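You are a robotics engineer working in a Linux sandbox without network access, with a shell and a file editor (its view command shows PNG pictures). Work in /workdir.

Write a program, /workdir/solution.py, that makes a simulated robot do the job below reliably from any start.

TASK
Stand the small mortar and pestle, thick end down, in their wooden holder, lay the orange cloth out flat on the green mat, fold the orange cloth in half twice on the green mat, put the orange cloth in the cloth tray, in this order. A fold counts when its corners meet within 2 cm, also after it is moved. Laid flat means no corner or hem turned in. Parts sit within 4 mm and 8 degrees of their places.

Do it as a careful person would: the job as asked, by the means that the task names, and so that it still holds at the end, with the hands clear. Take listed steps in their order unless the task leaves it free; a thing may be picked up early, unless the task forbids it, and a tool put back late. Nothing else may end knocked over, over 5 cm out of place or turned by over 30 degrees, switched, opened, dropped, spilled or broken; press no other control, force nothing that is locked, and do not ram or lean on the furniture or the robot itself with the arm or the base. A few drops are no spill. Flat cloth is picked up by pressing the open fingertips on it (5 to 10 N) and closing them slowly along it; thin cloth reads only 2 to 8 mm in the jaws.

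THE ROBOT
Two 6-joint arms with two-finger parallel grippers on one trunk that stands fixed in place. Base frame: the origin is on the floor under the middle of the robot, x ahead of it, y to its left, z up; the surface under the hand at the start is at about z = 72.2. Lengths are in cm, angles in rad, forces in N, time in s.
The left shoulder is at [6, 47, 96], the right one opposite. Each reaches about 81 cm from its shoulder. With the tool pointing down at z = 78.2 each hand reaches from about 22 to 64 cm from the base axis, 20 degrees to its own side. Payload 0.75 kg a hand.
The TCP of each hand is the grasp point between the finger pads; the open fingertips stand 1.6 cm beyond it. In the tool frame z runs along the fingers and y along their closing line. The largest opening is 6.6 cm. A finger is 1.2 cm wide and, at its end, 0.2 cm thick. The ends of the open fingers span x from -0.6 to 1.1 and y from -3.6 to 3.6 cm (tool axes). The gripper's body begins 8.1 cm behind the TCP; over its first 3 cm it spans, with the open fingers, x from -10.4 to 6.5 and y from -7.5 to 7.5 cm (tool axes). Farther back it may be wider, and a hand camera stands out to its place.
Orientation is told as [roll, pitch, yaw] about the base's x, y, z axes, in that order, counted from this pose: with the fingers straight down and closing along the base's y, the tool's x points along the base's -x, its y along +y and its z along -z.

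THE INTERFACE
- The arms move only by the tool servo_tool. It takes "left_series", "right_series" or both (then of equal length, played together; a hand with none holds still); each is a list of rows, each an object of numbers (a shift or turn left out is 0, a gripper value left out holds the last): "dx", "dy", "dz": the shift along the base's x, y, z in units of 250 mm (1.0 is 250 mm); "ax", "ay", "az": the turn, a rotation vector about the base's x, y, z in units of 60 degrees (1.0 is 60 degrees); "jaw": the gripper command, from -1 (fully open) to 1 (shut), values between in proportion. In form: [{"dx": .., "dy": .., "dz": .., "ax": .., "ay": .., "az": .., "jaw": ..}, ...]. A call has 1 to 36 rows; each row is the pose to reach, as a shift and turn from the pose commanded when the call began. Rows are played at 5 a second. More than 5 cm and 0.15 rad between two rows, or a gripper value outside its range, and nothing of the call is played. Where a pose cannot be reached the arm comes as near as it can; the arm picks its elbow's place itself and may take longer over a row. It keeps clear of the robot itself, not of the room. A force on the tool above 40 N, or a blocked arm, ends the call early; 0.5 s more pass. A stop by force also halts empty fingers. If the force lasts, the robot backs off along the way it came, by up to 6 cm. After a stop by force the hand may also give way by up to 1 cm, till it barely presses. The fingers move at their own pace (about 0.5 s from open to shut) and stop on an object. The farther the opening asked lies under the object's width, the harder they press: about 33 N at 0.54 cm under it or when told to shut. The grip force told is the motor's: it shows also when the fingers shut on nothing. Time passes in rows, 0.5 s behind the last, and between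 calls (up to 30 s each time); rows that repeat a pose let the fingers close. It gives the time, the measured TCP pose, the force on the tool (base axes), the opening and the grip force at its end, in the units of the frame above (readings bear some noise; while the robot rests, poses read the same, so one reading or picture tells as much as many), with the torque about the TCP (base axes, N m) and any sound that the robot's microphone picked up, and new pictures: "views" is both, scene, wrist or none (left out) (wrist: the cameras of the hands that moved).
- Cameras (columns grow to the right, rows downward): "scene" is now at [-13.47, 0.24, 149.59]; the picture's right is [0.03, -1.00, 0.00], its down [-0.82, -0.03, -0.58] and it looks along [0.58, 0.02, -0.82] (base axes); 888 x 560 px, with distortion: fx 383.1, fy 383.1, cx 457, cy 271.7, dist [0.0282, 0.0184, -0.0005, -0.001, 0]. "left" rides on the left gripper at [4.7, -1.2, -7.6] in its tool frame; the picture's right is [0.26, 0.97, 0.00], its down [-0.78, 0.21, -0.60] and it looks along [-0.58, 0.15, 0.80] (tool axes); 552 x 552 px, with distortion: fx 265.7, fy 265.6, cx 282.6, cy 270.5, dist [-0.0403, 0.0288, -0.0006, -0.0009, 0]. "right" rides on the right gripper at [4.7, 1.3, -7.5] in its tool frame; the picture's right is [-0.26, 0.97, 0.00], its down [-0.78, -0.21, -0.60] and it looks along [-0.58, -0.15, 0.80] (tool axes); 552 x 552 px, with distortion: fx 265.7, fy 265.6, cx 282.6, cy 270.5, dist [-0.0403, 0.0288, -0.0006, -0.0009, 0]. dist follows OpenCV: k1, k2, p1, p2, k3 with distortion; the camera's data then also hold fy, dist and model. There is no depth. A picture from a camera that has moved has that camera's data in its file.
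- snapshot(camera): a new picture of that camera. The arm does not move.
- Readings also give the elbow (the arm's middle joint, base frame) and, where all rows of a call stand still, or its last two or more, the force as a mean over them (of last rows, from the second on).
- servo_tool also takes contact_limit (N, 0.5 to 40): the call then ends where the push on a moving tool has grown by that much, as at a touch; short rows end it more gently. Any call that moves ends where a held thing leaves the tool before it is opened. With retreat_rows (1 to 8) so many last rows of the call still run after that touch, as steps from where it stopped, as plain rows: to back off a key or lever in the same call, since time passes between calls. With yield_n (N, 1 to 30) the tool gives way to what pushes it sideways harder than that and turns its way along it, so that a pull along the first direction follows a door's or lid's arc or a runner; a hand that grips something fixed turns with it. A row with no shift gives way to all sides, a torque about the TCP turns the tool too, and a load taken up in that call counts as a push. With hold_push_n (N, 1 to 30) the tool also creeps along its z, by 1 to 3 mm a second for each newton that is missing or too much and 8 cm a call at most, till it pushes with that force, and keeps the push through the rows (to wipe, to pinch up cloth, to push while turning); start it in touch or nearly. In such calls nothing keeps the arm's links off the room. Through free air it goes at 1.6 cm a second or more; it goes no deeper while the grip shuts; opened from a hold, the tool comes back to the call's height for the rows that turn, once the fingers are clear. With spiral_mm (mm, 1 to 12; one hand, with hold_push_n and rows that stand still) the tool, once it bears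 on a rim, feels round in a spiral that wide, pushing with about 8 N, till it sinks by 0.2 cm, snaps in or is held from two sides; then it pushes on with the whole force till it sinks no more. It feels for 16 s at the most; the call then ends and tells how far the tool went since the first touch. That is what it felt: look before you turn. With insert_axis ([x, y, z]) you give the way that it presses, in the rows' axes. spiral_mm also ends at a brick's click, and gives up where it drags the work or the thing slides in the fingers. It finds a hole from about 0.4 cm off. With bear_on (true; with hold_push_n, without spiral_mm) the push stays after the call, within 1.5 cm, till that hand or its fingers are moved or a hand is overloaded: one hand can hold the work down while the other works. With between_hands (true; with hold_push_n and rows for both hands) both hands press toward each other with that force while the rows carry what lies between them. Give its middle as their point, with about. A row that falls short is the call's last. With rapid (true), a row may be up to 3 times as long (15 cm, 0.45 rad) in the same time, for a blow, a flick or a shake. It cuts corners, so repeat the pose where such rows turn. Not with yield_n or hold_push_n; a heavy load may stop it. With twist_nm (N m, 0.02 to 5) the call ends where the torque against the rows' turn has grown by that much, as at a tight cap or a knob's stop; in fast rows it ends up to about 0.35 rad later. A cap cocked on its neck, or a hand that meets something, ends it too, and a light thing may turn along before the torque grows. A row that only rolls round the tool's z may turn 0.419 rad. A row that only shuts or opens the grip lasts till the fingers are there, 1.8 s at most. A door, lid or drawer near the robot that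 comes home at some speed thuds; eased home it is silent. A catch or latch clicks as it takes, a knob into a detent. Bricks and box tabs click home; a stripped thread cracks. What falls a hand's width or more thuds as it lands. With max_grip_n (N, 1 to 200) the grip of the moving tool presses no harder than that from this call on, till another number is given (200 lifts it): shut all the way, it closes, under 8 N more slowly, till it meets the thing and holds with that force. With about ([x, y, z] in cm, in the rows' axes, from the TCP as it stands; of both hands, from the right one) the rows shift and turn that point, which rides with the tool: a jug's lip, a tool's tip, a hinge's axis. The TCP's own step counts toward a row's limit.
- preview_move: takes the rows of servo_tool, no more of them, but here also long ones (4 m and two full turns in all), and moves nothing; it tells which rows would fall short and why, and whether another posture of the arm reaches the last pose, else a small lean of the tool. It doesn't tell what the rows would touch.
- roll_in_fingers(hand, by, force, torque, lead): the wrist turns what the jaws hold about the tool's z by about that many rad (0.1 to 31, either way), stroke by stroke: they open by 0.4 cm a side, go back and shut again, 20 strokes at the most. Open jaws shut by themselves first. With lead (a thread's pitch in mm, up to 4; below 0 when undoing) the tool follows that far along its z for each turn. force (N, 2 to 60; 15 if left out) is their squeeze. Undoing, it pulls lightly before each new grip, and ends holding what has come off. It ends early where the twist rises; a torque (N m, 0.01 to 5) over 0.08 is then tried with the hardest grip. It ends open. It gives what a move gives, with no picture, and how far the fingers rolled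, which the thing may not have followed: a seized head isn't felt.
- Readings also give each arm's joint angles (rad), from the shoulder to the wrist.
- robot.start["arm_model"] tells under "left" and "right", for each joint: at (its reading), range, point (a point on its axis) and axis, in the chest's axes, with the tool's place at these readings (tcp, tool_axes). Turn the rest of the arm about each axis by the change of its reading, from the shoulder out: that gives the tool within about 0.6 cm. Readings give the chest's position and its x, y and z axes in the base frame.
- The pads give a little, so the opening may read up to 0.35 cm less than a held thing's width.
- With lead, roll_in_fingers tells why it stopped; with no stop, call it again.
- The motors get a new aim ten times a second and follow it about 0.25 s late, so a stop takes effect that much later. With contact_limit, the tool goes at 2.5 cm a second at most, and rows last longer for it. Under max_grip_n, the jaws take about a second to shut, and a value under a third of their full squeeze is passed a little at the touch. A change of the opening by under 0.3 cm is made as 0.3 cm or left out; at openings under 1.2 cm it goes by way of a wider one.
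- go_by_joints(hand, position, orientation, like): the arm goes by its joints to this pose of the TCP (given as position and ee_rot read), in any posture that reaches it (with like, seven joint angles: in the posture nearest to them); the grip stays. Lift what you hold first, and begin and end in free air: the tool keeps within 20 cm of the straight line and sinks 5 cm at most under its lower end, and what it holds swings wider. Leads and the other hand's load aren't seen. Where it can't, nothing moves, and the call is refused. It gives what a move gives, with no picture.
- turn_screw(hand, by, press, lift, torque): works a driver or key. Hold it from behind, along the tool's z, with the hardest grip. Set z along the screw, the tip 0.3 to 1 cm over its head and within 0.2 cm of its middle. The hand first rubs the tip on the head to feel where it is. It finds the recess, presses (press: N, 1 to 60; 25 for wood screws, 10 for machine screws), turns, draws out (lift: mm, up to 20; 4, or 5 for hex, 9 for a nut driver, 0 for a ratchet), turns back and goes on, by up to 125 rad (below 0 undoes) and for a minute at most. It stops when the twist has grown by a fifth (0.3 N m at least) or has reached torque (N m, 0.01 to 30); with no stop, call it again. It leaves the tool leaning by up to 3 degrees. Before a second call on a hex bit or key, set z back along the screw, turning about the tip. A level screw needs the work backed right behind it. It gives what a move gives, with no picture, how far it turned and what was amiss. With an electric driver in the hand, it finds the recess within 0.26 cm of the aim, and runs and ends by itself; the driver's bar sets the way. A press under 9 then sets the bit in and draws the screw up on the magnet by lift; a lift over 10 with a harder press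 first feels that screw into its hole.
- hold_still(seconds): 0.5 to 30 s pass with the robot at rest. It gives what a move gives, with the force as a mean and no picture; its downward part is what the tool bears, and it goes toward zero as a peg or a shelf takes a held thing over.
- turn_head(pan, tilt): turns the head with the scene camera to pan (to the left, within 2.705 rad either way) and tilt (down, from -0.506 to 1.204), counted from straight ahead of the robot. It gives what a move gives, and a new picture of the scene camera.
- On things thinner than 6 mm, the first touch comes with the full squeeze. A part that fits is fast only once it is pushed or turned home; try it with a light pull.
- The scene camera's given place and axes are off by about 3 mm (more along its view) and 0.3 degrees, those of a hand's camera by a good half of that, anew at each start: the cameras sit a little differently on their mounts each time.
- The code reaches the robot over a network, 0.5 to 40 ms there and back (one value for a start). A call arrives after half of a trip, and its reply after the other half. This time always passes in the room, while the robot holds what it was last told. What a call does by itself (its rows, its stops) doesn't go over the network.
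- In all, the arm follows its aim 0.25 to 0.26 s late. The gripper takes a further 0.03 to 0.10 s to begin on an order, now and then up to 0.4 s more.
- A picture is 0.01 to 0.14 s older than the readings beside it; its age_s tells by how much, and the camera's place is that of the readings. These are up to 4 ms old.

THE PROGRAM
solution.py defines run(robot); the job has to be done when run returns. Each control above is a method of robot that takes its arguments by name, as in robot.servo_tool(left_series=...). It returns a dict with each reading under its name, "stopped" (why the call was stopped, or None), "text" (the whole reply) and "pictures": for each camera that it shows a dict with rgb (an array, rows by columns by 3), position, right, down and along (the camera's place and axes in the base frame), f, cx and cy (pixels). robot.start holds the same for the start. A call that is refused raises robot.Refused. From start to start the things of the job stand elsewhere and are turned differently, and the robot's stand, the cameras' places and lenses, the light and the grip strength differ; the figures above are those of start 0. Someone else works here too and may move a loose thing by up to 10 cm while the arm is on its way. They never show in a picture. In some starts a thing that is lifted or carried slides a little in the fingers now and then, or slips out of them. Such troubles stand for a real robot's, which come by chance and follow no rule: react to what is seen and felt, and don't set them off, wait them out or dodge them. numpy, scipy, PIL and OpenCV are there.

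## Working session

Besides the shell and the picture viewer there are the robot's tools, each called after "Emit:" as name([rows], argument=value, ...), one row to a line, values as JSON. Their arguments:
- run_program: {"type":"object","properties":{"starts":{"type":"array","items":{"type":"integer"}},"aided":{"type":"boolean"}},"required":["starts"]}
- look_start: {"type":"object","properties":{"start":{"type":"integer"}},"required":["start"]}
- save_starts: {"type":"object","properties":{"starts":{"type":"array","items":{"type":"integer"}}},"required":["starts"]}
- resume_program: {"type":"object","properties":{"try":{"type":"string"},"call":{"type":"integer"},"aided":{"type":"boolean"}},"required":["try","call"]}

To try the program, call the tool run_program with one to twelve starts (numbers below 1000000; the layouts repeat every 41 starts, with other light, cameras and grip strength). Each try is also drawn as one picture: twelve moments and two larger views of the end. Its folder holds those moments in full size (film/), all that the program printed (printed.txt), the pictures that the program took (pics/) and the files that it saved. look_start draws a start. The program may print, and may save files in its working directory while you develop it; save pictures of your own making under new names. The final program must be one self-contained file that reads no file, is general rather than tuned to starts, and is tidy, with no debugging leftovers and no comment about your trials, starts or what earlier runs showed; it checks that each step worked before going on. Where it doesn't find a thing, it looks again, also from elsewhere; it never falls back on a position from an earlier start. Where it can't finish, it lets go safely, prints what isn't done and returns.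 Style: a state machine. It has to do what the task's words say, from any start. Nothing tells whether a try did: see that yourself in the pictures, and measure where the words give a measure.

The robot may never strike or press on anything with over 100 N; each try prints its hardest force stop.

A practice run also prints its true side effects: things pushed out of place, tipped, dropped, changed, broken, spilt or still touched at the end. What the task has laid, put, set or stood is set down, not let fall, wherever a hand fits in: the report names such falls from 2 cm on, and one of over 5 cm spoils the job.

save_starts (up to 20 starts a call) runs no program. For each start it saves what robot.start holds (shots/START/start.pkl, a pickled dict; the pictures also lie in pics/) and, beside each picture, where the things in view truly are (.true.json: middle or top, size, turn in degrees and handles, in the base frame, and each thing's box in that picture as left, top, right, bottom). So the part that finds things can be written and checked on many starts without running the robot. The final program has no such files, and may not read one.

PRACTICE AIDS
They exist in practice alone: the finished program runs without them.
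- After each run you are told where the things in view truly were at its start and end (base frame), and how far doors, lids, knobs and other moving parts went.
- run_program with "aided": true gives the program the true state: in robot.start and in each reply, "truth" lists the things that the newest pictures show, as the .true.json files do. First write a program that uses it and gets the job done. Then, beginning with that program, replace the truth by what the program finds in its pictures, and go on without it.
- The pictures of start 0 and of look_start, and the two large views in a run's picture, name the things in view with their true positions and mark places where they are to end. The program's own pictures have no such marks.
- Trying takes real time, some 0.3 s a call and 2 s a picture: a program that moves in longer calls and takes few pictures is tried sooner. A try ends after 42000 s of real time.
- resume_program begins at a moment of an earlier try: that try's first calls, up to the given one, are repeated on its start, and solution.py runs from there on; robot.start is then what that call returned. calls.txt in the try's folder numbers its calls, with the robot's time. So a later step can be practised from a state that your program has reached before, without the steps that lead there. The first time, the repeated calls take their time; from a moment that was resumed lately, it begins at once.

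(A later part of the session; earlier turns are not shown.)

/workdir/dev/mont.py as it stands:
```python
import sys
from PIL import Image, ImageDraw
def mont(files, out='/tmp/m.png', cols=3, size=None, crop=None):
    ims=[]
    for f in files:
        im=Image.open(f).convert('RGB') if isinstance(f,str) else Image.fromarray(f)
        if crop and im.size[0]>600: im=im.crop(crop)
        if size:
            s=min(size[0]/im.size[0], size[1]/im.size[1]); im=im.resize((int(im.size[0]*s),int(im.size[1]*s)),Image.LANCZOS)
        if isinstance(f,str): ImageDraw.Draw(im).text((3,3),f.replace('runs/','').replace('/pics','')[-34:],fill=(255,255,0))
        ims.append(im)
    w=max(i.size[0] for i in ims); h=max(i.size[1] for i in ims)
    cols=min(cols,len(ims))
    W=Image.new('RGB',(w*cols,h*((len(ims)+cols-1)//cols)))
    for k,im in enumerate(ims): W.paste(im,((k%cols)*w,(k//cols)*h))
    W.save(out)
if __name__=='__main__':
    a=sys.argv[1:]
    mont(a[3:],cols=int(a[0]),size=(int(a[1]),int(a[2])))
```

Emit:
run_program(starts=[41,43,44,45,46,49,50,51,54,56,58,60], aided=true)

```text
start 41: the program ran to its end; ended at 362 s after 238 calls; force stops 0; side effects: none; picture: runs/064_start41/film.png
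truly, at the start (base frame, cm): small cream mortar middle [32.1, 36.3, 73.7], turned 0.0 degrees; small cream pestle middle [24.6, 53.8, 75.5], turned 50.0 degrees; orange cloth middle [47.8, 42.5, 74.2], its own corners [[53.9, 39.0, 72.4], [45.2, 35.8, 72.1], [47.1, 39.7, 79.6], [51.4, 54.2, 72.1]], 23% lying open; green mat top [41.5, 8.0, 72.2], turned -90.0 degrees; cloth tray top [45.0, -24.5, 72.4], turned -90.0 degrees; wooden mortar holder middle [28.0, -23.5, 73.7], turned -90.0 degrees; cloth tray middle [45.0, -24.5, 73.2], turned -90.0 degrees
truly, at the end (base frame, cm): small cream mortar middle [28.1, -19.6, 74.5], turned 0.0 degrees; small cream pestle middle [28.2, -28.7, 76.3], turned 52.0 degrees; orange cloth middle [43.3, 19.3, 73.4], its own corners [[48.0, 24.9, 72.3], [35.7, 1.4, 72.3], [40.4, 20.3, 72.3], [48.4, 28.9, 72.6]], 44% lying open; green mat top [41.5, 8.0, 72.2], turned -90.0 degrees; cloth tray top [45.0, -24.5, 72.4], turned -90.0 degrees; wooden mortar holder middle [28.1, -23.8, 73.7], turned -90.0 degrees; cloth tray middle [45.0, -24.5, 73.2], turned -90.0 degrees

start 43: the program ran to its end; ended at 502 s after 321 calls; force stops 0; side effects: mc cloth is still touched; picture: runs/064_start43/film.png
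truly, at the start (base frame, cm): small cream mortar middle [27.3, 23.6, 73.7], turned -104.0 degrees; small cream pestle middle [28.9, 34.0, 75.5], turned -71.0 degrees; orange cloth middle [34.4, 29.0, 74.3], its own corners [[40.5, 27.0, 72.3], [33.2, 20.1, 72.1], [30.8, 25.4, 75.9], [38.0, 41.0, 72.2]], 20% lying open; green mat top [36.5, -7.0, 72.2], turned -90.0 degrees; cloth tray top [40.0, -39.5, 72.4], turned -90.0 degrees; leaflet middle [71.1, -4.0, 85.3], turned 90.0 degrees
truly, at the end (base frame, cm): small cream mortar middle [22.9, -34.4, 74.5], turned -121.0 degrees; small cream pestle middle [23.0, -43.3, 76.3], turned -85.0 degrees; orange cloth middle [44.0, -3.9, 72.5], its own corners [[28.4, -2.6, 72.7], [57.9, 3.1, 73.6], [59.9, 3.5, 72.7], [29.3, 3.7, 72.3]], 50% lying open; green mat top [36.5, -7.0, 72.2], turned -90.0 degrees; cloth tray top [40.0, -39.5, 72.4], turned -90.0 degrees; wooden mortar holder middle [23.0, -38.5, 73.7], turned -90.0 degrees; cloth tray middle [40.0, -39.5, 73.2], turned -90.0 degrees; leaflet middle [71.1, -4.0, 85.3], turned 90.0 degrees

start 44: the program ran to its end; ended at 391 s after 260 calls; force stops 0; side effects: none; picture: runs/064_start44/film.png
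truly, at the start (base frame, cm): small cream mortar middle [28.4, 29.6, 73.7], turned -89.0 degrees; small cream pestle middle [23.9, 39.4, 75.5], turned 176.0 degrees; orange cloth middle [39.2, 35.7, 73.8], its own corners [[44.5, 31.4, 72.1], [35.0, 28.9, 72.1], [39.9, 28.5, 78.1], [44.3, 47.7, 72.1]], 26% lying open; green mat top [36.5, 3.0, 72.2], turned -90.0 degrees; cloth tray top [40.0, -29.5, 72.4], turned -90.0 degrees; wooden mortar holder middle [23.0, -28.5, 73.7], turned -90.0 degrees; cloth tray middle [40.0, -29.5, 73.2], turned -90.0 degrees
truly, at the end (base frame, cm): small cream mortar middle [23.4, -24.3, 74.5], turned -90.0 degrees; small cream pestle middle [23.2, -33.2, 76.3], turned 177.0 degrees; orange cloth middle [44.4, 0.7, 72.5], its own corners [[60.2, 6.2, 72.1], [29.9, 8.7, 72.7], [29.8, 9.2, 72.3], [58.9, 4.7, 74.6]], 46% lying open; green mat top [36.5, 3.0, 72.2], turned -90.0 degrees; cloth tray top [40.0, -29.5, 72.4], turned -90.0 degrees; wooden mortar holder middle [23.3, -28.5, 73.7], turned -91.0 degrees; cloth tray middle [40.0, -29.5, 73.2], turned -90.0 degrees

start 45: the program ran to its end; ended at 410 s after 280 calls; force stops 0; side effects: none; picture: runs/064_start45/film.png
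truly, at the start (base frame, cm): small cream mortar middle [26.1, 21.5, 73.7], turned -74.0 degrees; small cream pestle middle [25.9, 34.0, 75.5], turned -40.0 degrees; orange cloth middle [39.8, 30.0, 74.7], its own corners [[46.4, 27.0, 72.1], [39.9, 20.6, 72.2], [38.6, 25.5, 78.8], [38.2, 43.9, 72.1]], 18% lying open; green mat top [36.5, -7.0, 72.2], turned -90.0 degrees; cloth tray top [40.0, -39.5, 72.4], turned -90.0 degrees
truly, at the end (base frame, cm): small cream mortar middle [23.1, -34.4, 74.5], turned -66.0 degrees; small cream pestle middle [23.0, -43.5, 76.3], turned -34.0 degrees; orange cloth middle [49.4, 22.8, 73.3], its own corners [[56.7, 28.5, 72.1], [39.2, 21.0, 73.6], [48.5, 7.0, 72.3], [39.8, 15.4, 72.2]], 30% lying open; green mat top [36.5, -7.0, 72.2], turned -90.0 degrees; cloth tray top [40.0, -39.5, 72.4], turned -90.0 degrees; wooden mortar holder middle [23.0, -38.6, 73.7], turned -91.0 degrees; cloth tray middle [40.0, -39.5, 73.2], turned -90.0 degrees

start 46: the program ran to its end; ended at 412 s after 280 calls; force stops 0; side effects: none; picture: runs/064_start46/film.png
truly, at the start (base frame, cm): small cream mortar middle [25.4, 21.0, 73.7], turned -96.0 degrees; small cream pestle middle [25.1, 28.3, 75.5], turned -97.0 degrees; orange cloth middle [40.5, 25.7, 73.9], its own corners [[45.3, 21.0, 72.3], [36.0, 20.7, 72.1], [41.4, 18.0, 77.3], [47.0, 36.7, 72.1]], 27% lying open; green mat top [36.5, -7.0, 72.2], turned -90.0 degrees; cloth tray top [40.0, -39.5, 72.4], turned -90.0 degrees
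truly, at the end (base frame, cm): small cream mortar middle [22.6, -34.6, 74.5], turned -93.0 degrees; small cream pestle middle [22.5, -43.7, 76.3], turned -95.0 degrees; orange cloth middle [40.1, -33.0, 73.5], its own corners [[28.7, -28.7, 74.5], [29.0, -28.9, 75.2], [28.8, -28.8, 75.4], [44.6, -42.7, 72.5]], 30% lying open; green mat top [36.5, -7.0, 72.2], turned -90.0 degrees; cloth tray top [40.0, -39.5, 72.4], turned -90.0 degrees; wooden mortar holder middle [22.6, -38.8, 73.7], turned -90.0 degrees; cloth tray middle [40.0, -39.5, 73.2], turned -90.0 degrees

start 49: the program ran to its end; ended at 355 s after 236 calls; force stops 0; side effects: none; picture: runs/064_start49/film.png
truly, at the start (base frame, cm): small cream mortar middle [32.5, 35.2, 73.7], turned -96.0 degrees; small cream pestle middle [27.6, 46.5, 75.5], turned 39.0 degrees; orange cloth middle [47.3, 43.9, 74.1], its own corners [[53.7, 40.7, 72.5], [46.0, 34.6, 72.1], [45.0, 45.0, 78.5], [51.3, 57.1, 72.2]], 22% lying open; green mat top [41.5, 8.0, 72.2], turned -90.0 degrees; cloth tray top [45.0, -24.5, 72.4], turned -90.0 degrees; wooden mortar holder middle [28.0, -23.5, 73.7], turned -90.0 degrees; cloth tray middle [45.0, -24.5, 73.2], turned -90.0 degrees
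truly, at the end (base frame, cm): small cream mortar middle [28.2, -19.3, 74.5], turned -95.0 degrees; small cream pestle middle [28.1, -28.4, 76.3], turned 38.0 degrees; orange cloth middle [52.8, 7.0, 73.1], its own corners [[55.6, -13.9, 72.7], [47.5, 3.5, 72.6], [61.1, 25.0, 73.5], [38.7, 11.0, 72.3]], 53% lying open; green mat top [41.5, 8.0, 72.2], turned -90.0 degrees; cloth tray top [45.0, -24.5, 72.4], turned -90.0 degrees; wooden mortar holder middle [28.2, -23.6, 73.7], turned -90.0 degrees; cloth tray middle [45.0, -24.5, 73.2], turned -90.0 degrees

start 50: the program ran to its end; ended at 543 s after 349 calls; force stops 0; side effects: none; picture: runs/064_start50/film.png
truly, at the start (base frame, cm): small cream mortar middle [31.2, 35.5, 73.7], turned -95.0 degrees; small cream pestle middle [24.6, 34.8, 75.5], turned -112.0 degrees; orange cloth middle [47.7, 41.5, 73.9], its own corners [[53.8, 38.5, 72.3], [44.0, 34.8, 72.1], [42.8, 40.3, 76.3], [53.7, 51.7, 72.1]], 20% lying open; green mat top [41.5, 8.0, 72.2], turned -90.0 degrees; cloth tray top [45.0, -24.5, 72.4], turned -90.0 degrees; wooden mortar holder middle [28.0, -23.5, 73.7], turned -90.0 degrees; cloth tray middle [45.0, -24.5, 73.2], turned -90.0 degrees
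truly, at the end (base frame, cm): small cream mortar middle [28.3, -19.1, 74.5], turned -89.0 degrees; small cream pestle middle [28.3, -28.1, 76.3], turned -113.0 degrees; orange cloth middle [44.1, -24.6, 73.4], its own corners [[42.3, -17.0, 75.2], [41.9, -14.4, 74.4], [41.7, -16.5, 73.4], [38.6, -16.6, 72.6]], 23% lying open; green mat top [41.5, 8.0, 72.2], turned -90.0 degrees; cloth tray top [45.0, -24.5, 72.4], turned -90.0 degrees; wooden mortar holder middle [28.4, -23.3, 73.7], turned -90.0 degrees; cloth tray middle [45.0, -24.5, 73.2], turned -90.0 degrees

start 51: the program ran to its end; ended at 464 s after 302 calls; force stops 0; side effects: none; picture: runs/064_start51/film.png
truly, at the start (base frame, cm): small cream mortar middle [25.7, 35.1, 73.7], turned -73.0 degrees; small cream pestle middle [45.6, 34.0, 75.5], turned -92.0 degrees; orange cloth middle [40.1, 44.7, 74.1], its own corners [[46.8, 42.3, 72.5], [38.5, 37.4, 72.1], [37.8, 44.1, 79.0], [44.4, 56.1, 72.1]], 22% lying open; green mat top [41.5, 8.0, 72.2], turned -90.0 degrees; cloth tray top [45.0, -24.5, 72.4], turned -90.0 degrees; wooden mortar holder middle [28.0, -23.5, 73.7], turned -90.0 degrees; cloth tray middle [45.0, -24.5, 73.2], turned -90.0 degrees
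truly, at the end (base frame, cm): small cream mortar middle [28.1, -19.2, 74.5], turned -74.0 degrees; small cream pestle middle [27.9, -28.3, 76.3], turned -90.0 degrees; orange cloth middle [44.5, 4.1, 72.6], its own corners [[29.8, 11.7, 73.2], [29.7, 5.5, 73.4], [58.8, 8.3, 75.3], [61.2, 9.2, 72.3]], 46% lying open; green mat top [41.5, 8.0, 72.2], turned -90.0 degrees; cloth tray top [45.0, -24.5, 72.4], turned -90.0 degrees; wooden mortar holder middle [28.0, -23.5, 73.7], turned -91.0 degrees; cloth tray middle [45.0, -24.5, 73.2], turned -90.0 degrees

start 54: the program ran to its end; ended at 379 s after 253 calls; force stops 0; side effects: none; picture: runs/064_start54/film.png
truly, at the start (base frame, cm): small cream mortar middle [28.1, 38.0, 73.7], turned -101.0 degrees; small cream pestle middle [28.9, 46.3, 75.5], turned 32.0 degrees; orange cloth middle [46.5, 43.6, 74.1], its own corners [[53.2, 41.7, 72.1], [46.2, 34.4, 72.1], [47.3, 39.5, 78.2], [44.9, 57.1, 72.1]], 23% lying open; green mat top [41.5, 8.0, 72.2], turned -90.0 degrees; cloth tray top [45.0, -24.5, 72.4], turned -90.0 degrees; wooden mortar holder middle [28.0, -23.5, 73.7], turned -90.0 degrees; cloth tray middle [45.0, -24.5, 73.2], turned -90.0 degrees
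truly, at the end (base frame, cm): small cream mortar middle [28.2, -19.2, 74.5], turned -103.0 degrees; small cream pestle middle [28.1, -28.1, 76.3], turned 31.0 degrees; orange cloth middle [49.6, 16.1, 73.4], its own corners [[36.7, 13.5, 72.3], [47.1, 35.3, 72.1], [44.2, 9.9, 72.3], [51.0, 3.1, 72.6]], 41% lying open; green mat top [41.5, 8.0, 72.2], turned -90.0 degrees; cloth tray top [45.0, -24.5, 72.4], turned -90.0 degrees; wooden mortar holder middle [28.1, -23.4, 73.7], turned -90.0 degrees; cloth tray middle [45.0, -24.5, 73.2], turned -90.0 degrees

start 56: the program ran to its end; ended at 579 s after 334 calls; force stops 0; side effects: none; picture: runs/064_start56/film.png
truly, at the start (base frame, cm): small cream mortar middle [32.1, 30.8, 73.7], turned -106.0 degrees; small cream pestle middle [32.1, 43.8, 75.5], turned -51.0 degrees; orange cloth middle [45.2, 36.4, 74.3], its own corners [[51.0, 33.8, 72.1], [41.7, 29.6, 72.1], [41.5, 34.0, 79.6], [49.8, 49.9, 72.1]], 22% lying open; green mat top [41.5, 3.0, 72.2], turned -90.0 degrees; cloth tray top [45.0, -29.5, 72.4], turned -90.0 degrees; wooden mortar holder middle [28.0, -28.5, 73.7], turned -90.0 degrees; cloth tray middle [45.0, -29.5, 73.2], turned -90.0 degrees
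truly, at the end (base frame, cm): small cream mortar middle [27.9, -24.3, 74.5], turned -105.0 degrees; small cream pestle middle [28.0, -33.3, 76.3], turned -52.0 degrees; orange cloth middle [40.9, -0.1, 72.4], its own corners [[55.8, -16.2, 72.3], [56.7, 14.7, 73.5], [25.3, 15.9, 72.3], [27.5, -13.7, 72.3]], 99% lying open; green mat top [41.5, 3.0, 72.2], turned -90.0 degrees; cloth tray top [45.0, -29.5, 72.4], turned -90.0 degrees; wooden mortar holder middle [28.0, -28.5, 73.7], turned -90.0 degrees; cloth tray middle [45.0, -29.5, 73.2], turned -90.0 degrees

start 58: the program ran to its end; ended at 376 s after 246 calls; force stops 0; side effects: none; picture: runs/064_start58/film.png
truly, at the start (base frame, cm): small cream mortar middle [29.1, 37.8, 73.7], turned -100.0 degrees; small cream pestle middle [25.2, 54.1, 75.5], turned -85.0 degrees; orange cloth middle [40.6, 41.1, 74.1], its own corners [[46.8, 39.7, 73.5], [39.7, 32.9, 72.1], [35.5, 37.2, 75.1], [46.0, 52.9, 72.1]], 20% lying open; green mat top [41.5, 8.0, 72.2], turned -90.0 degrees; cloth tray top [45.0, -24.5, 72.4], turned -90.0 degrees; wooden mortar holder middle [28.0, -23.5, 73.7], turned -90.0 degrees; cloth tray middle [45.0, -24.5, 73.2], turned -90.0 degrees
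truly, at the end (base frame, cm): small cream mortar middle [28.4, -19.3, 74.5], turned -99.0 degrees; small cream pestle middle [28.2, -28.3, 76.3], turned -87.0 degrees; orange cloth middle [46.8, 25.0, 73.2], its own corners [[44.1, 14.7, 73.7], [53.7, 15.7, 72.3], [53.1, 31.4, 73.3], [49.2, 20.7, 75.7]], 42% lying open; green mat top [41.5, 8.0, 72.2], turned -90.0 degrees; cloth tray top [45.0, -24.5, 72.4], turned -90.0 degrees; wooden mortar holder middle [28.3, -23.5, 73.7], turned -91.0 degrees; cloth tray middle [45.0, -24.5, 73.2], turned -90.0 degrees

start 60: the program ran to its end; ended at 352 s after 243 calls; force stops 0; side effects: none; picture: runs/064_start60/film.png
truly, at the start (base frame, cm): small cream mortar middle [31.7, 38.6, 73.7], turned -101.0 degrees; small cream pestle middle [24.6, 43.0, 75.5], turned 28.0 degrees; orange cloth middle [49.9, 42.3, 74.0], its own corners [[54.8, 37.2, 72.1], [45.3, 35.6, 72.1], [49.2, 44.4, 76.5], [55.6, 54.3, 72.1]], 24% lying open; green mat top [41.5, 8.0, 72.2], turned -90.0 degrees; cloth tray top [45.0, -24.5, 72.4], turned -90.0 degrees; wooden mortar holder middle [28.0, -23.5, 73.7], turned -90.0 degrees; cloth tray middle [45.0, -24.5, 73.2], turned -90.0 degrees
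truly, at the end (base frame, cm): small cream mortar middle [28.1, -19.4, 74.5], turned -100.0 degrees; small cream pestle middle [28.1, -28.5, 76.3], turned 24.0 degrees; orange cloth middle [45.8, 4.0, 72.6], its own corners [[61.3, 3.8, 74.2], [31.1, 6.9, 72.6], [30.8, 9.6, 72.3], [62.0, 8.4, 72.3]], 43% lying open; green mat top [41.5, 8.0, 72.2], turned -90.0 degrees; cloth tray top [45.0, -24.5, 72.4], turned -90.0 degrees; wooden mortar holder middle [28.1, -23.7, 73.7], turned -90.0 degrees; cloth tray middle [45.0, -24.5, 73.2], turned -90.0 degrees
```

```bash
cd /workdir; for d in runs/064_*; do echo "== $d: $(grep -E 'checkpoint|TROUBLE|Error' $d/log.txt | grep -vE 'piece|seat|survey|set_up|judge' | sed -E 's/^\[([0-9]+)[^]]*\] (checkpoint )?/\1:/' | cut -c1-60| tr '\n' ' ')"; done; cd dev; FROM=1 python3 top.py 2.6 15 '064_start4*'
```

```text
== runs/064_start41: 166:draw_out 172:lay_from_tip 179:spread 179:draw_out 192:lay_from_tip 199:spread 199:draw_out 205:lay_from_tip 212:spread 225:spread 225:draw_out 231:lay_from_tip 238:spread 238:draw_out 
== runs/064_start43: 171:draw_out 177:lay_from_tip 184:spread 197:spread 210:smooth 226:smooth 248:spread 254:centre_on_mat 260:centre_on_mat 260:fold_once 289:fold_again 320:TROUBLE the fingers do not get hold of the cloth 
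== runs/064_start44: 166:draw_out 172:lay_from_tip 179:spread 179:draw_out 185:lay_from_tip 192:spread 205:spread 218:centre_on_mat 224:centre_on_mat 224:fold_once 253:fold_again 259:TROUBLE the near hem is out of reach 
== runs/064_start45: 84:TROUBLE the mortar slipped out of the fingers 201:draw_out 207:lay_from_tip 214:spread 214:draw_out 220:lay_from_tip 227:spread 227:draw_out 233:lay_from_tip 240:spread 240:draw_out 253:lay_from_tip 260:spread 260:draw_out 273:lay_from_tip 280:spread 
== runs/064_start46: 165:draw_out 171:lay_from_tip 178:spread 191:centre_on_mat 197:centre_on_mat 197:fold_once 230:fold_again 265:put_in_tray 
== runs/064_start49: 165:draw_out 171:lay_from_tip 178:spread 178:draw_out 184:lay_from_tip 191:spread 191:draw_out 197:lay_from_tip 204:spread 210:spread 210:draw_out 216:lay_from_tip 223:spread 236:spread 
== runs/064_start50: 48:TROUBLE the mortar is not where it was 187:draw_out 193:lay_from_tip 200:spread 200:draw_out 206:lay_from_tip 213:spread 226:smooth 252:smooth 264:centre_on_mat 264:fold_once 297:fold_again 334:put_in_tray 
== runs/064_start51: 177:draw_out 183:lay_from_tip 190:spread 190:draw_out 203:lay_from_tip 210:spread 210:draw_out 216:lay_from_tip 223:spread 236:spread 242:spread 253:TROUBLE the right hand cannot reach [61.  -7.1 73.3] 257:smooth 269:centre_on_mat 269:fold_once 295:fold_again 301:TROUBLE the near hem is out of reach 
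== runs/064_start54: 70:TROUBLE the mortar is not where it was 188:draw_out 194:lay_from_tip 201:spread 201:draw_out 207:lay_from_tip 214:spread 214:draw_out 220:lay_from_tip 227:spread 227:draw_out 233:lay_from_tip 240:spread 240:draw_out 246:lay_from_tip 253:spread 
== runs/064_start56: 166:draw_out 172:lay_from_tip 179:spread 179:draw_out 185:lay_from_tip 192:spread 205:spread 218:smooth 224:smooth 247:spread 260:smooth 270:smooth 282:spread 288:spread 301:smooth 311:smooth 328:spread 334:spread 
== runs/064_start58: 169:draw_out 175:lay_from_tip 182:spread 182:draw_out 188:lay_from_tip 195:spread 195:draw_out 201:lay_from_tip 208:spread 208:draw_out 214:lay_from_tip 221:spread 221:draw_out 239:lay_from_tip 246:spread 
== runs/064_start60: 170:draw_out 176:lay_from_tip 183:spread 183:draw_out 189:lay_from_tip 196:spread 202:spread 215:centre_on_mat 215:fold_once 236:fold_again 242:TROUBLE the near hem is out of reach 
```

View /tmp/m.png

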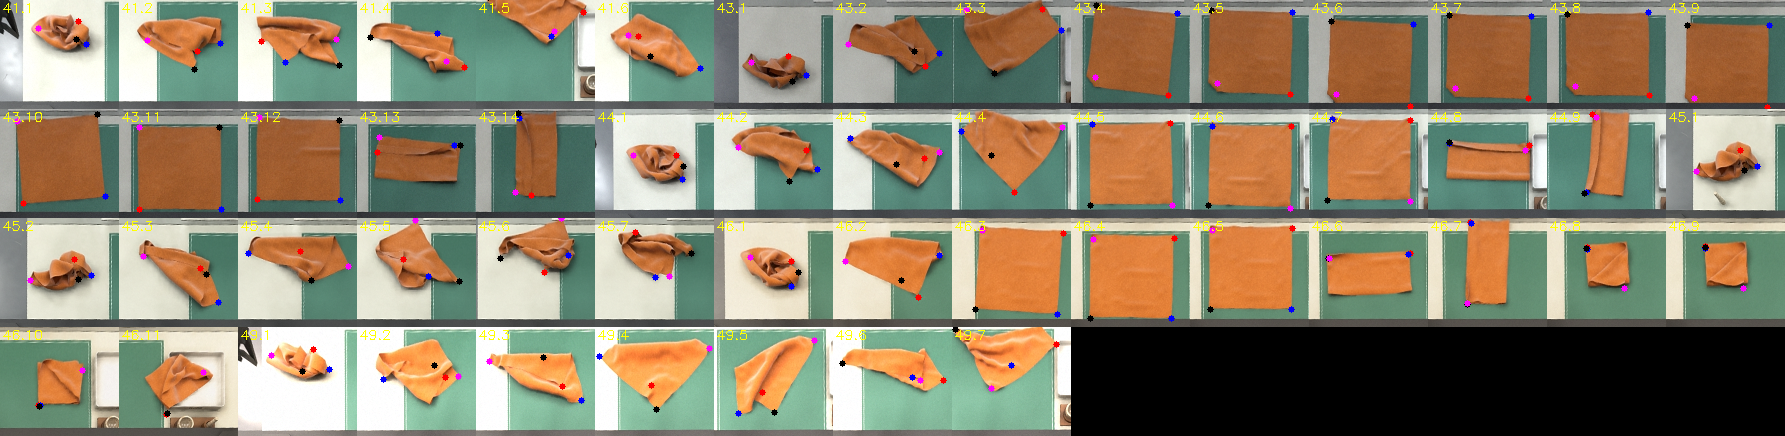

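```bash
cd /workdir; cd dev; FROM=2 python3 top.py 2.6 15 '064_start5*' '064_start60'
```

```text
(no output)
```

View /tmp/m.png

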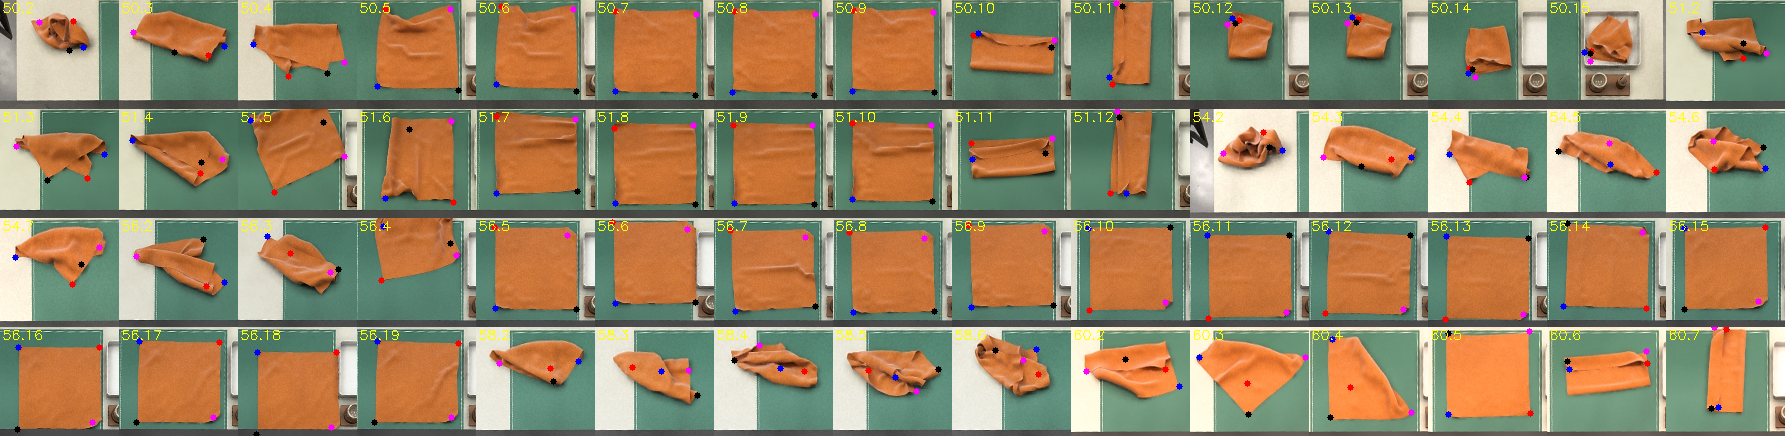

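```bash
cd /workdir; for s in 44 46 60; do sed -n '/checkpoint fold_once/,/checkpoint fold_again/p' runs/064_start$s/log.txt | cut -c1-230; done; ls runs/064_start44/v | tail -14
```

```text
[224 t=338 r=618] checkpoint fold_once
[229 t=348 r=634]   slide   <503> [40.4, 1.19] [43.59, 1.01] 0.02 -> None 
[230 t=348 r=635] LOOK 956 [[30.3, 31.02, 30.68, 31.67], [-0.36, -0.09, -0.52, -0.56]] ([[57.6, -15.0, 72.3], [58.0, 15.1, 73.7], [26.9, 17.0, 72.4], [26.7, -14.8, 72.3]], 0.99, 73.7)
[232 t=352 r=638]   tip_near   [27.57, 17.12] -> [27.53, 16.82] 
[233 t=352 r=639]   tip_near   [27.34, -14.54] -> [27.38, -14.7] 
[236 t=358 r=652]   work_fingers  0.0 5.0 -> None ([('l', 0.95, (2, [0.9, -1.0, -1.4])), ('r', 0.81, (3, [1.2, 1.0, -0.1]))], [2.6, 2.6])
[237 t=360 r=656]   take_hems   [('P', 'l', [28.73, 15.61], [-1.0, 0.01], 0.06, 1), ('P', 'r', [28.74, -13.51], [-1.0, 0.01], 0.06, 1)] -> None 
[238 t=362 r=662]   carry  -> None [('l', 0.2, (2, [1.2, -0.5, -1.1])), ('r', 0.22, (3, [0.4, 0.8, 0.4]))]
[239 t=364 r=668]   carry  -> None [('l', 0.2, (2, [1.2, -0.5, -1.1])), ('r', 0.22, (3, [0.3, 0.8, 0.4]))]
[240 t=364 r=669]   tip_near   [49.44, 16.33] -> [50.25, 12.83] 
[241 t=364 r=670]   tip_near   [48.84, -14.68] -> [47.9, -17.18] 
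[242 t=367 r=678]   carry  -> None [('l', 0.2, (2, [1.2, -0.5, -0.8])), ('r', 0.22, (3, [0.3, 0.7, 0.7]))]
[249 t=372 r=695]   slip_out  ['left', 'right'] [1.0, -0.02] 3.4 -> None ([[48.0, -18.1, 72.3], [49.0, 12.7, 72.6], [49.4, 12.7, 72.3], [46.3, -16.7, 74.8]], 0.46, 74.8)
[253 t=376 r=700] LOOK 436 [[13.78, 30.97, 13.82, 31.98], [-0.41, -0.29, 0.06, -0.4]] ([[48.0, -18.1, 72.3], [49.0, 12.7, 72.6], [49.4, 12.7, 72.3], [46.3, -16.7, 74.8]], 0.46, 74.8)
[253 t=376 r=700] checkpoint fold_again
[197 t=262 r=422] checkpoint fold_once
[202 t=273 r=437]   slide   <508> [39.73, -4.34] [43.81, -4.6] 0.01 -> None 
[203 t=273 r=438] LOOK 1002 [[31.65, 31.61, 31.57, 31.6], [-0.72, 0.11, -0.28, -0.2]] ([[58.3, -20.8, 72.7], [27.1, -20.5, 72.3], [27.0, 11.0, 72.3], [57.4, 10.1, 73.5]], 0.98, 73.5)
[205 t=277 r=442]   tip_near   [27.54, 11.2] -> [27.52, 11.34] 
[206 t=277 r=442]   tip_near   [27.21, -20.39] -> [27.85, -20.19] 
[209 t=284 r=462] STOPPED stopped in row 12 (left hand): the held thing left the tool; the commanded pose is now the measured one
[210 t=285 r=465]   work_fingers  0.0 5.0 -> None ([('l', 0.0, (2, [1.0, -2.1, 0.1])), ('r', 0.22, (1, [1.5, 0.9, -0.9]))], [2.6, 2.6])
[213 t=288 r=473]   tip_near   [27.52, 11.34] -> [26.64, 10.07] 
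[216 t=294 r=491]   work_fingers  0.0 5.0 -> None ([('l', 0.24, (2, [0.8, -0.6, -1.1]))], [2.95])
[217 t=295 r=495]   take_hems   [('P', 'l', [27.82, 8.86], [-1.0, 0.01], 0.06, 1), ('P', 'r', [28.9, -19.01], [-1.0, 0.01], 0.06, 1)] -> None 
[218 t=297 r=503]   carry  -> None [('l', 0.24, (2, [0.8, -0.6, -1.0])), ('r', 0.21, (1, [1.5, 0.8, -0.8]))]
[219 t=300 r=509]   carry  -> None [('l', 0.24, (2, [0.7, -0.6, -1.0])), ('r', 0.21, (1, [1.6, 0.8, -0.8]))]
[220 t=300 r=510]   tip_near   [50.31, 11.2] -> [47.52, 11.6] 
[221 t=300 r=511]   tip_near   [50.06, -20.41] -> [49.32, -19.86] 
[222 t=302 r=519]   carry  -> None [('l', 0.24, (2, [0.6, -0.4, -0.8])), ('r', 0.2, (1, [1.8, 0.8, -0.6]))]
[226 t=305 r=533]   slip_out  ['left', 'right'] [1.0, -0.0] 3.75 -> None ([[48.5, -20.4, 72.7], [48.1, -19.6, 73.5], [46.5, 11.0, 73.5], [46.6, 10.6, 73.4]], 0.51, 74.0)
[230 t=309 r=538] LOOK 498 [[15.75, 31.51, 15.97, 32.02], [-0.91, -0.09, -0.36, -1.11]] ([[48.5, -20.4, 72.7], [48.1, -19.6, 73.5], [46.5, 11.0, 73.5], [46.6, 10.6, 73.4]], 0.51, 74.0)
[230 t=309 r=538] checkpoint fold_again
[215 t=306 r=501] checkpoint fold_once
[217 t=310 r=504]   tip_near   [27.27, 23.7] -> [27.58, 23.07] 
[218 t=310 r=505]   tip_near   [28.13, -8.07] -> [28.12, -7.9] 
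[221 t=321 r=542]   work_fingers  0.0 5.0 -> None ([('l', 0.24, (1, [0.7, 0.9, -0.1])), ('r', 0.28, (0, [1.2, -0.8, -0.2]))], [2.6, 2.6])
[222 t=322 r=546]   take_hems   [('P', 'l', [28.67, 21.9], [-1.0, -0.03], 0.06, 1), ('P', 'r', [29.22, -6.67], [-1.0, -0.03], 0.06, 1)] -> None 
[223 t=325 r=555]   carry  -> None [('l', 0.21, (1, [0.6, 0.9, 0.0])), ('r', 0.21, (0, [1.0, -0.9, -1.2]))]
[224 t=327 r=564]   carry  -> None [('l', 0.21, (1, [0.6, 0.9, -0.1])), ('r', 0.21, (0, [1.0, -0.9, -1.2]))]
[225 t=327 r=565]   tip_near   [50.08, 23.94] -> [47.88, 22.94] 
[226 t=327 r=566]   tip_near   [50.6, -7.57] -> [48.55, -8.16] 
[227 t=329 r=575]   carry  -> None [('l', 0.21, (1, [0.5, 0.7, -0.5])), ('r', 0.21, (0, [1.3, -1.0, -1.4]))]
[232 t=334 r=594]   slip_out  ['left', 'right'] [1.0, 0.02] 3.4 -> None ([[49.0, -8.4, 72.3], [46.2, 22.2, 72.6], [49.1, 22.4, 72.3], [52.3, -8.0, 72.3]], 0.42, 74.2)
[236 t=338 r=603] LOOK 445 [[13.73, 30.87, 14.82, 32.18], [-0.59, -1.01, -0.13, -0.65]] ([[48.0, -8.5, 73.4], [45.8, 21.8, 72.6], [49.1, 22.5, 72.3], [52.6, -8.1, 72.3]], 0.43, 74.7)
[236 t=338 r=603] checkpoint fold_again
218_scene.pkl
224_scene.pkl
230_scene.pkl
232_left.pkl
233_right.pkl
240_left.pkl
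241_right.pkl
246_left.pkl
247_right.pkl
250_left.pkl
251_right.pkl
253_scene.pkl
259_scene.pkl
260_scene.pkl
```

```bash
cd /workdir; python3 dev/vw.py 6 330 '064_start44:24*' '064_start44:25[01]*' '064_start60:22[56]*' '064_start60:229*' '064_start60:23[0-4]*' '064_start46:22*'
```

```text
(no output)
```

View /tmp/m.png

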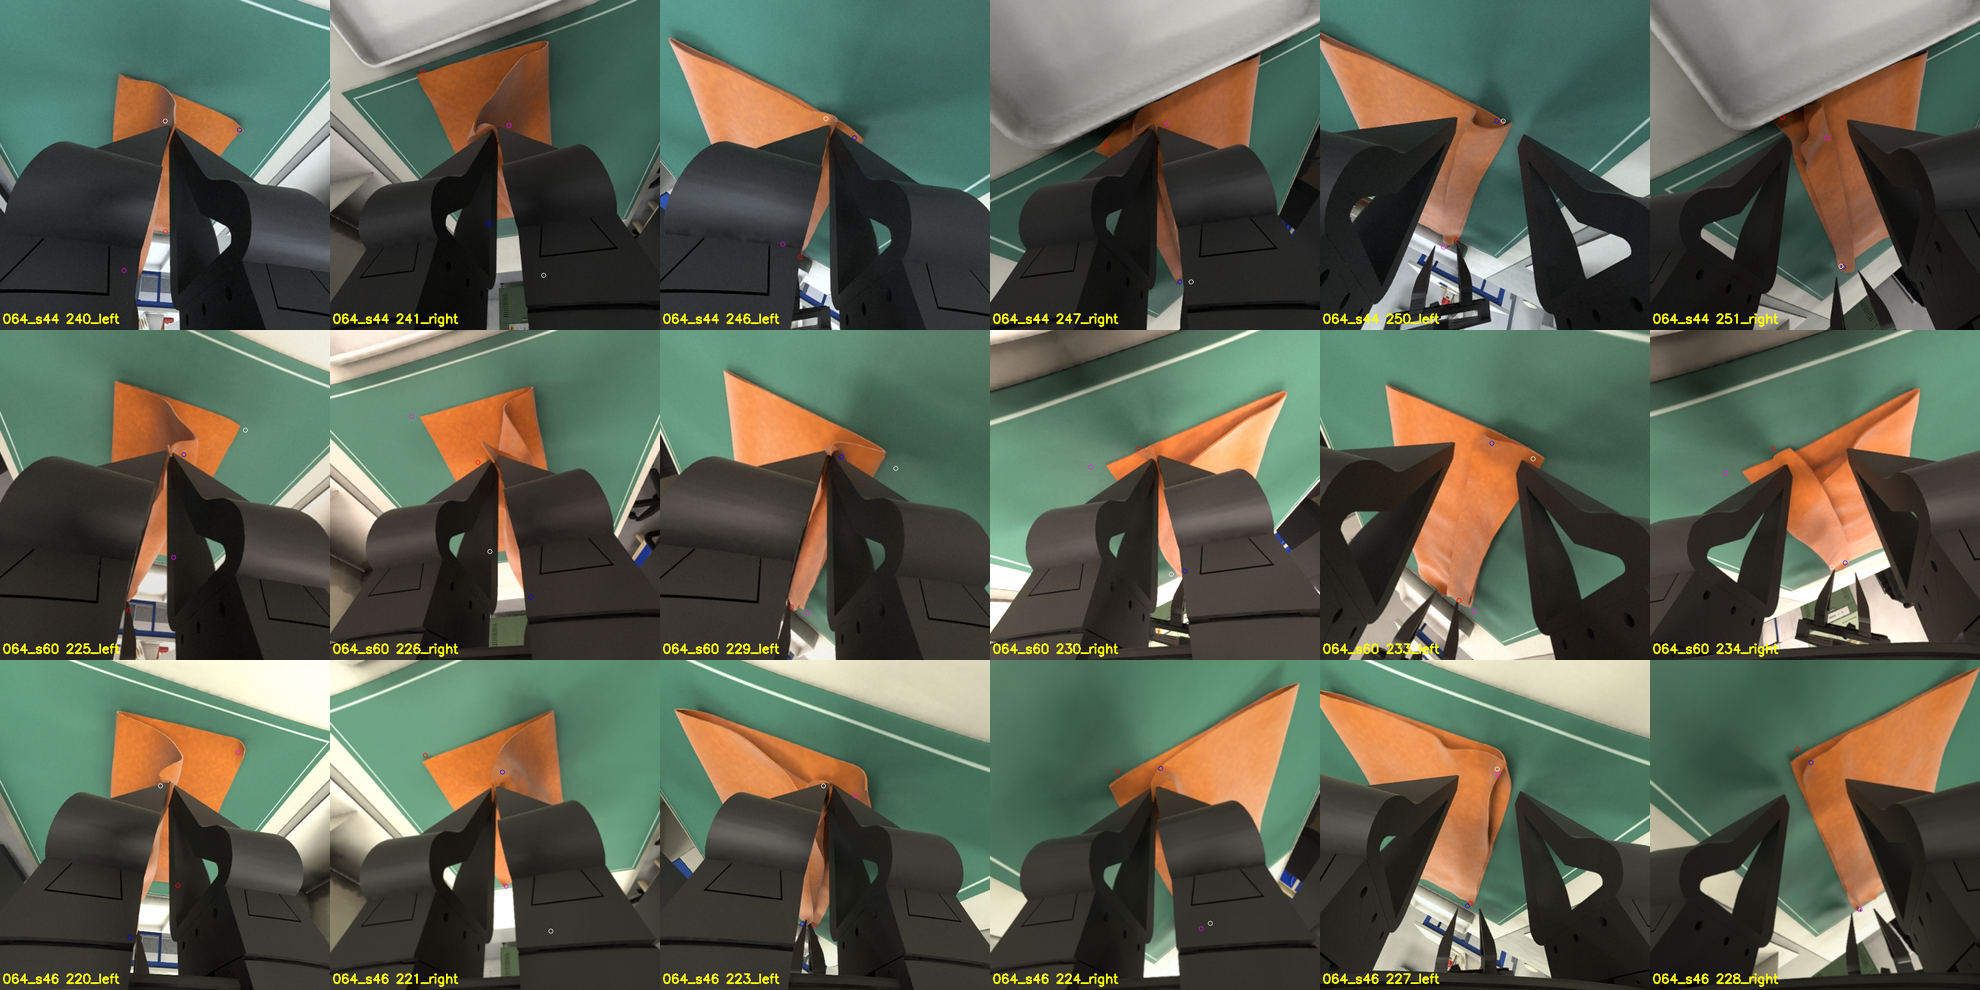

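```bash
cd /workdir; for s in 46 50 43; do sed -n '/checkpoint fold_again/,$p' runs/064_start$s/log.txt | cut -c1-210; done
```

```text
[230 t=309 r=538] checkpoint fold_again
[235 t=324 r=572]   slide   <376> [40.75, -4.55] [44.81, -2.6] 1.52 -> None 
[236 t=324 r=573] LOOK 506 [[31.98, 15.81, 32.38, 15.71], [-0.51, 0.04, -0.1, -1.26]] ([[60.6, 3.9, 72.5], [59.9, 3.5, 73.3], [29.1, 4.8, 73.5], [29.4, 4.8, 73.4]], 0.51, 74.0)
[238 t=328 r=577]   tip_near   [29.27, 5.75] -> [29.44, 5.44] 
[239 t=328 r=578]   tip_near   [29.26, -9.96] -> [28.96, -9.8] 
[242 t=334 r=597]   work_fingers  0.0 5.0 -> None ([('l', 0.27, (3, [-1.1, 0.5, -1.4])), ('r', 0.41, None)], [2.6, 2.6])
[243 t=335 r=604]   take_hems   [('P', 'l', [30.6, 3.24], [-1.0, 0.0], 0.28, -1), ('P', 'r', [30.26, -7.6], [-1.0, 0.0], 0.28, -1)] -> None 
[244 t=338 r=614]   carry  -> None [('l', 0.18, (2, [-1.9, 0.6, -1.3])), ('r', 0.17, None)]
[245 t=338 r=614]   left_behind  ('P', 'l', [30.6, 3.24], [-1.0, 0.0], 0.28, -1) [26.11, 3.43, 82.4, 1.57, -0.0, -0.28] -> False 
[246 t=340 r=622]   carry  -> None [('l', 0.18, (2, [-1.7, 0.4, -1.4])), ('r', 0.17, None)]
[247 t=340 r=623]   tip_near   [52.83, 4.86] -> [51.29, 5.95] 
[248 t=340 r=623]   tip_near   [52.42, -10.94] -> [52.39, -9.69] 
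[249 t=343 r=632]   carry  -> None [('l', 0.17, (1, [-1.1, -0.7, -0.9])), ('r', 0.17, None)]
[255 t=347 r=651]   slip_out  ['left', 'right'] [1.0, -0.04] 3.4 -> None ([[50.8, 5.8, 72.5], [50.1, 5.7, 73.2], [50.4, 6.0, 73.5], [35.0, -8.6, 74.9]], 0.27, 74.9)
[259 t=352 r=658] LOOK 254 [[16.59, 16.04, 15.45, 15.84], [-0.85, -0.41, -0.11, -0.31]] ([[50.8, 5.8, 72.5], [50.1, 5.7, 73.2], [50.4, 6.0, 73.5], [35.0, -8.6, 74.9]], 0.27, 74.9)
[262 t=362 r=686]   work_fingers  6.6 3.0 -> None ([('l', 6.59, (1, [1.7, 3.5, -0.1]))], [])
[263 t=363 r=689]   iron   [44.25, 3.96] [1.0, 0.07] 2 -> None 
[265 t=367 r=693] LOOK 253 [[16.49, 15.88, 15.71, 15.75], [-0.85, -0.37, -0.13, -0.22]] ([[51.1, 5.7, 72.5], [50.6, 5.7, 72.8], [50.8, 5.9, 73.1], [35.1, -8.6, 75.0]], 0.27, 75.0)
[265 t=367 r=693] checkpoint put_in_tray
[269 t=378 r=728]   twirl  [44.49, -2.2] [40.06, -14.8] 1.66 -> None 
[271 t=383 r=737] LOOK 272 [[16.16, 17.53, 16.95, 15.82], [-0.43, -1.03, -1.0, -0.45]] ([[32.0, -7.5, 72.5], [31.9, -8.1, 73.0], [31.7, -7.8, 73.2], [45.5, -24.2, 74.8]], 0.26, 74.8)
[274 t=398 r=790]   work_fingers  0.0 6.0 -> None ([('r', 0.17, (3, [1.4, -2.2, -0.6]))], [])
[276 t=400 r=797]   carry  -> None [('r', 0.15, (3, [0.8, -3.5, 1.6]))]
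[277 t=404 r=810]   carry  -> None [('r', 0.15, (3, [-2.8, -3.0, 0.8]))]
[278 t=409 r=834]   work_fingers  6.6 3.0 -> None ([('r', 6.52, (3, [-3.0, -4.7, 0.0]))], [])
[280 t=412 r=841] LOOK 307 [[16.74, 16.58, 15.94, 23.09], [-1.64, -0.23, -0.64, -0.96]] ([[28.7, -28.7, 74.5], [29.0, -28.9, 75.2], [28.8, -28.8, 75.4], [44.6, -42.7, 72.5]], 0.3, 76.5)
[280 t=412 r=841] end
[297 t=435 r=761] checkpoint fold_again
[302 t=449 r=789]   slide   <362> [41.7, 5.49] [44.85, 3.98] 1.65 -> None 
[303 t=449 r=790] LOOK 444 [[31.18, 14.1, 31.7, 14.06], [-0.64, 0.0, -0.37, -0.47]] ([[29.5, 10.9, 72.3], [32.2, 11.9, 72.3], [59.7, 6.9, 74.8], [60.9, 9.4, 72.8]], 0.47, 74.8)
[305 t=454 r=794]   tip_near   [30.25, 10.82] -> [32.54, 12.05] 
[306 t=454 r=795]   tip_near   [29.69, -3.23] -> [29.21, -3.49] 
[309 t=460 r=815]   work_fingers  0.0 5.0 -> None ([('l', 0.24, (0, [-1.0, 0.6, -0.0])), ('r', 0.27, None)], [2.6, 2.6])
[310 t=461 r=820]   take_hems   [('P', 'l', [31.26, 9.9], [-1.0, 0.04], 0.36, -1), ('P', 'r', [30.61, -1.35], [-1.0, 0.04], 0.36, -1)] -> None 
[311 t=464 r=827]   carry  -> None [('l', 0.24, (0, [-1.0, 0.6, 0.1])), ('r', 0.21, None)]
[312 t=464 r=828]   left_behind  ('P', 'l', [31.26, 9.9], [-1.0, 0.04], 0.36, -1) [26.76, 10.06, 82.4, 1.53, -0.01, -0.36] -> False 
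[313 t=466 r=835]   carry  -> None [('l', 0.24, (0, [-1.0, 0.5, 0.0])), ('r', 0.21, None)]
[314 t=466 r=836]   tip_near   [53.13, 10.02] -> [52.59, 8.74] 
[315 t=466 r=836]   tip_near   [52.06, -4.04] -> [51.81, -5.56] 
[316 t=469 r=846]   carry  -> None [('l', 0.24, (0, [-1.1, 0.6, 0.0])), ('r', 0.21, None)]
[324 t=475 r=869]   slip_out  ['left', 'right'] [1.0, -0.04] 3.4 -> None ([[54.2, 4.2, 73.6], [55.0, 7.0, 74.3], [53.2, 5.7, 73.0], [52.7, 8.7, 72.3]], 0.25, 75.3)
[328 t=480 r=878] LOOK 250 [[14.67, 18.25, 18.1, 13.44], [-0.19, -1.12, -1.89, -0.32]] ([[54.3, 4.5, 73.7], [54.9, 6.9, 74.8], [53.0, 5.9, 73.2], [52.7, 8.8, 72.4]], 0.27, 75.3)
[331 t=490 r=896]   work_fingers  6.6 3.0 -> None ([('l', 6.6, (1, [-0.4, 1.6, -0.6]))], [])
[332 t=491 r=899]   iron   [50.48, 7.62] [0.99, -0.13] 2 -> None 
[334 t=494 r=902] LOOK 245 [[14.27, 17.24, 18.06, 14.0], [-0.06, -0.95, -1.75, -0.57]] ([[54.6, 4.0, 74.0], [55.6, 6.3, 73.6], [53.4, 4.9, 72.6], [53.0, 8.4, 72.4]], 0.26, 75.3)
[334 t=494 r=902] checkpoint put_in_tray
[338 t=505 r=930]   twirl  [48.12, 0.58] [41.0, -1.0] 1.86 -> None 
[340 t=510 r=937] LOOK 267 [[16.51, 15.54, 17.05, 17.39], [-0.82, -0.67, -1.45, -2.94]] ([[36.0, 5.7, 74.5], [33.8, 6.2, 73.8], [35.6, 4.5, 72.7], [32.3, 3.4, 72.3]], 0.27, 75.3)
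[343 t=524 r=981]   work_fingers  0.0 6.0 -> None ([('r', 0.36, None)], [])
[345 t=526 r=990]   carry  -> None [('r', 0.33, None)]
[346 t=529 r=1006]   carry  -> None [('r', 0.33, None)]
[347 t=539 r=1059]   work_fingers  6.6 3.0 -> None ([('r', 6.57, None)], [])
[349 t=543 r=1065] LOOK 244 [[15.65, 11.47, 17.75, 19.94], [-1.69, -1.22, -1.12, -4.49]] ([[42.3, -17.0, 75.2], [41.9, -14.4, 74.4], [41.7, -16.5, 73.4], [38.6, -16.6, 72.6]], 0.23, 76.7)
[349 t=543 r=1065] end
[289 t=435 r=786] checkpoint fold_again
[294 t=450 r=814]   slide   <372> [42.38, -4.5] [44.66, -2.71] 1.68 -> None 
[295 t=450 r=815] LOOK 487 [[31.57, 15.26, 31.61, 15.73], [-0.59, -0.28, -0.27, -0.8]] ([[29.0, -1.2, 72.6], [58.4, 3.5, 73.6], [60.5, 4.0, 72.7], [29.9, 5.0, 72.3]], 0.5, 74.5)
[297 t=454 r=818]   tip_near   [29.13, 5.06] -> [29.75, 5.14] 
[298 t=454 r=819]   tip_near   [28.52, -10.65] -> [28.72, -10.55] 
[301 t=465 r=845]   work_fingers  0.0 5.0 -> None ([('l', 0.0, (3, [-2.4, -0.1, -0.5])), ('r', 0.59, (0, [5.5, -0.8, 1.5]))], [2.6, 2.6])
[304 t=468 r=854]   tip_near   [29.75, 5.14] -> [29.15, 4.04] 
[307 t=474 r=877]   work_fingers  0.0 5.0 -> None ([('l', 0.0, (3, [-2.4, -0.1, -0.4]))], [2.95])
[310 t=476 r=887]   tip_near   [29.15, 4.04] -> [29.04, 3.86] 
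[313 t=488 r=924]   work_fingers  0.0 5.0 -> None ([('l', 0.0, (3, [-2.5, -0.3, -0.4]))], [3.3])
[316 t=490 r=932]   tip_near   [29.04, 3.86] -> [28.95, 3.93] 
[319 t=501 r=967]   work_fingers  0.0 5.0 -> None ([('l', 0.0, (3, [-2.2, -0.3, -0.3]))], [3.65])
[320 t=502 r=972] TROUBLE the fingers do not get hold of the cloth
[321 t=502 r=973] end
```

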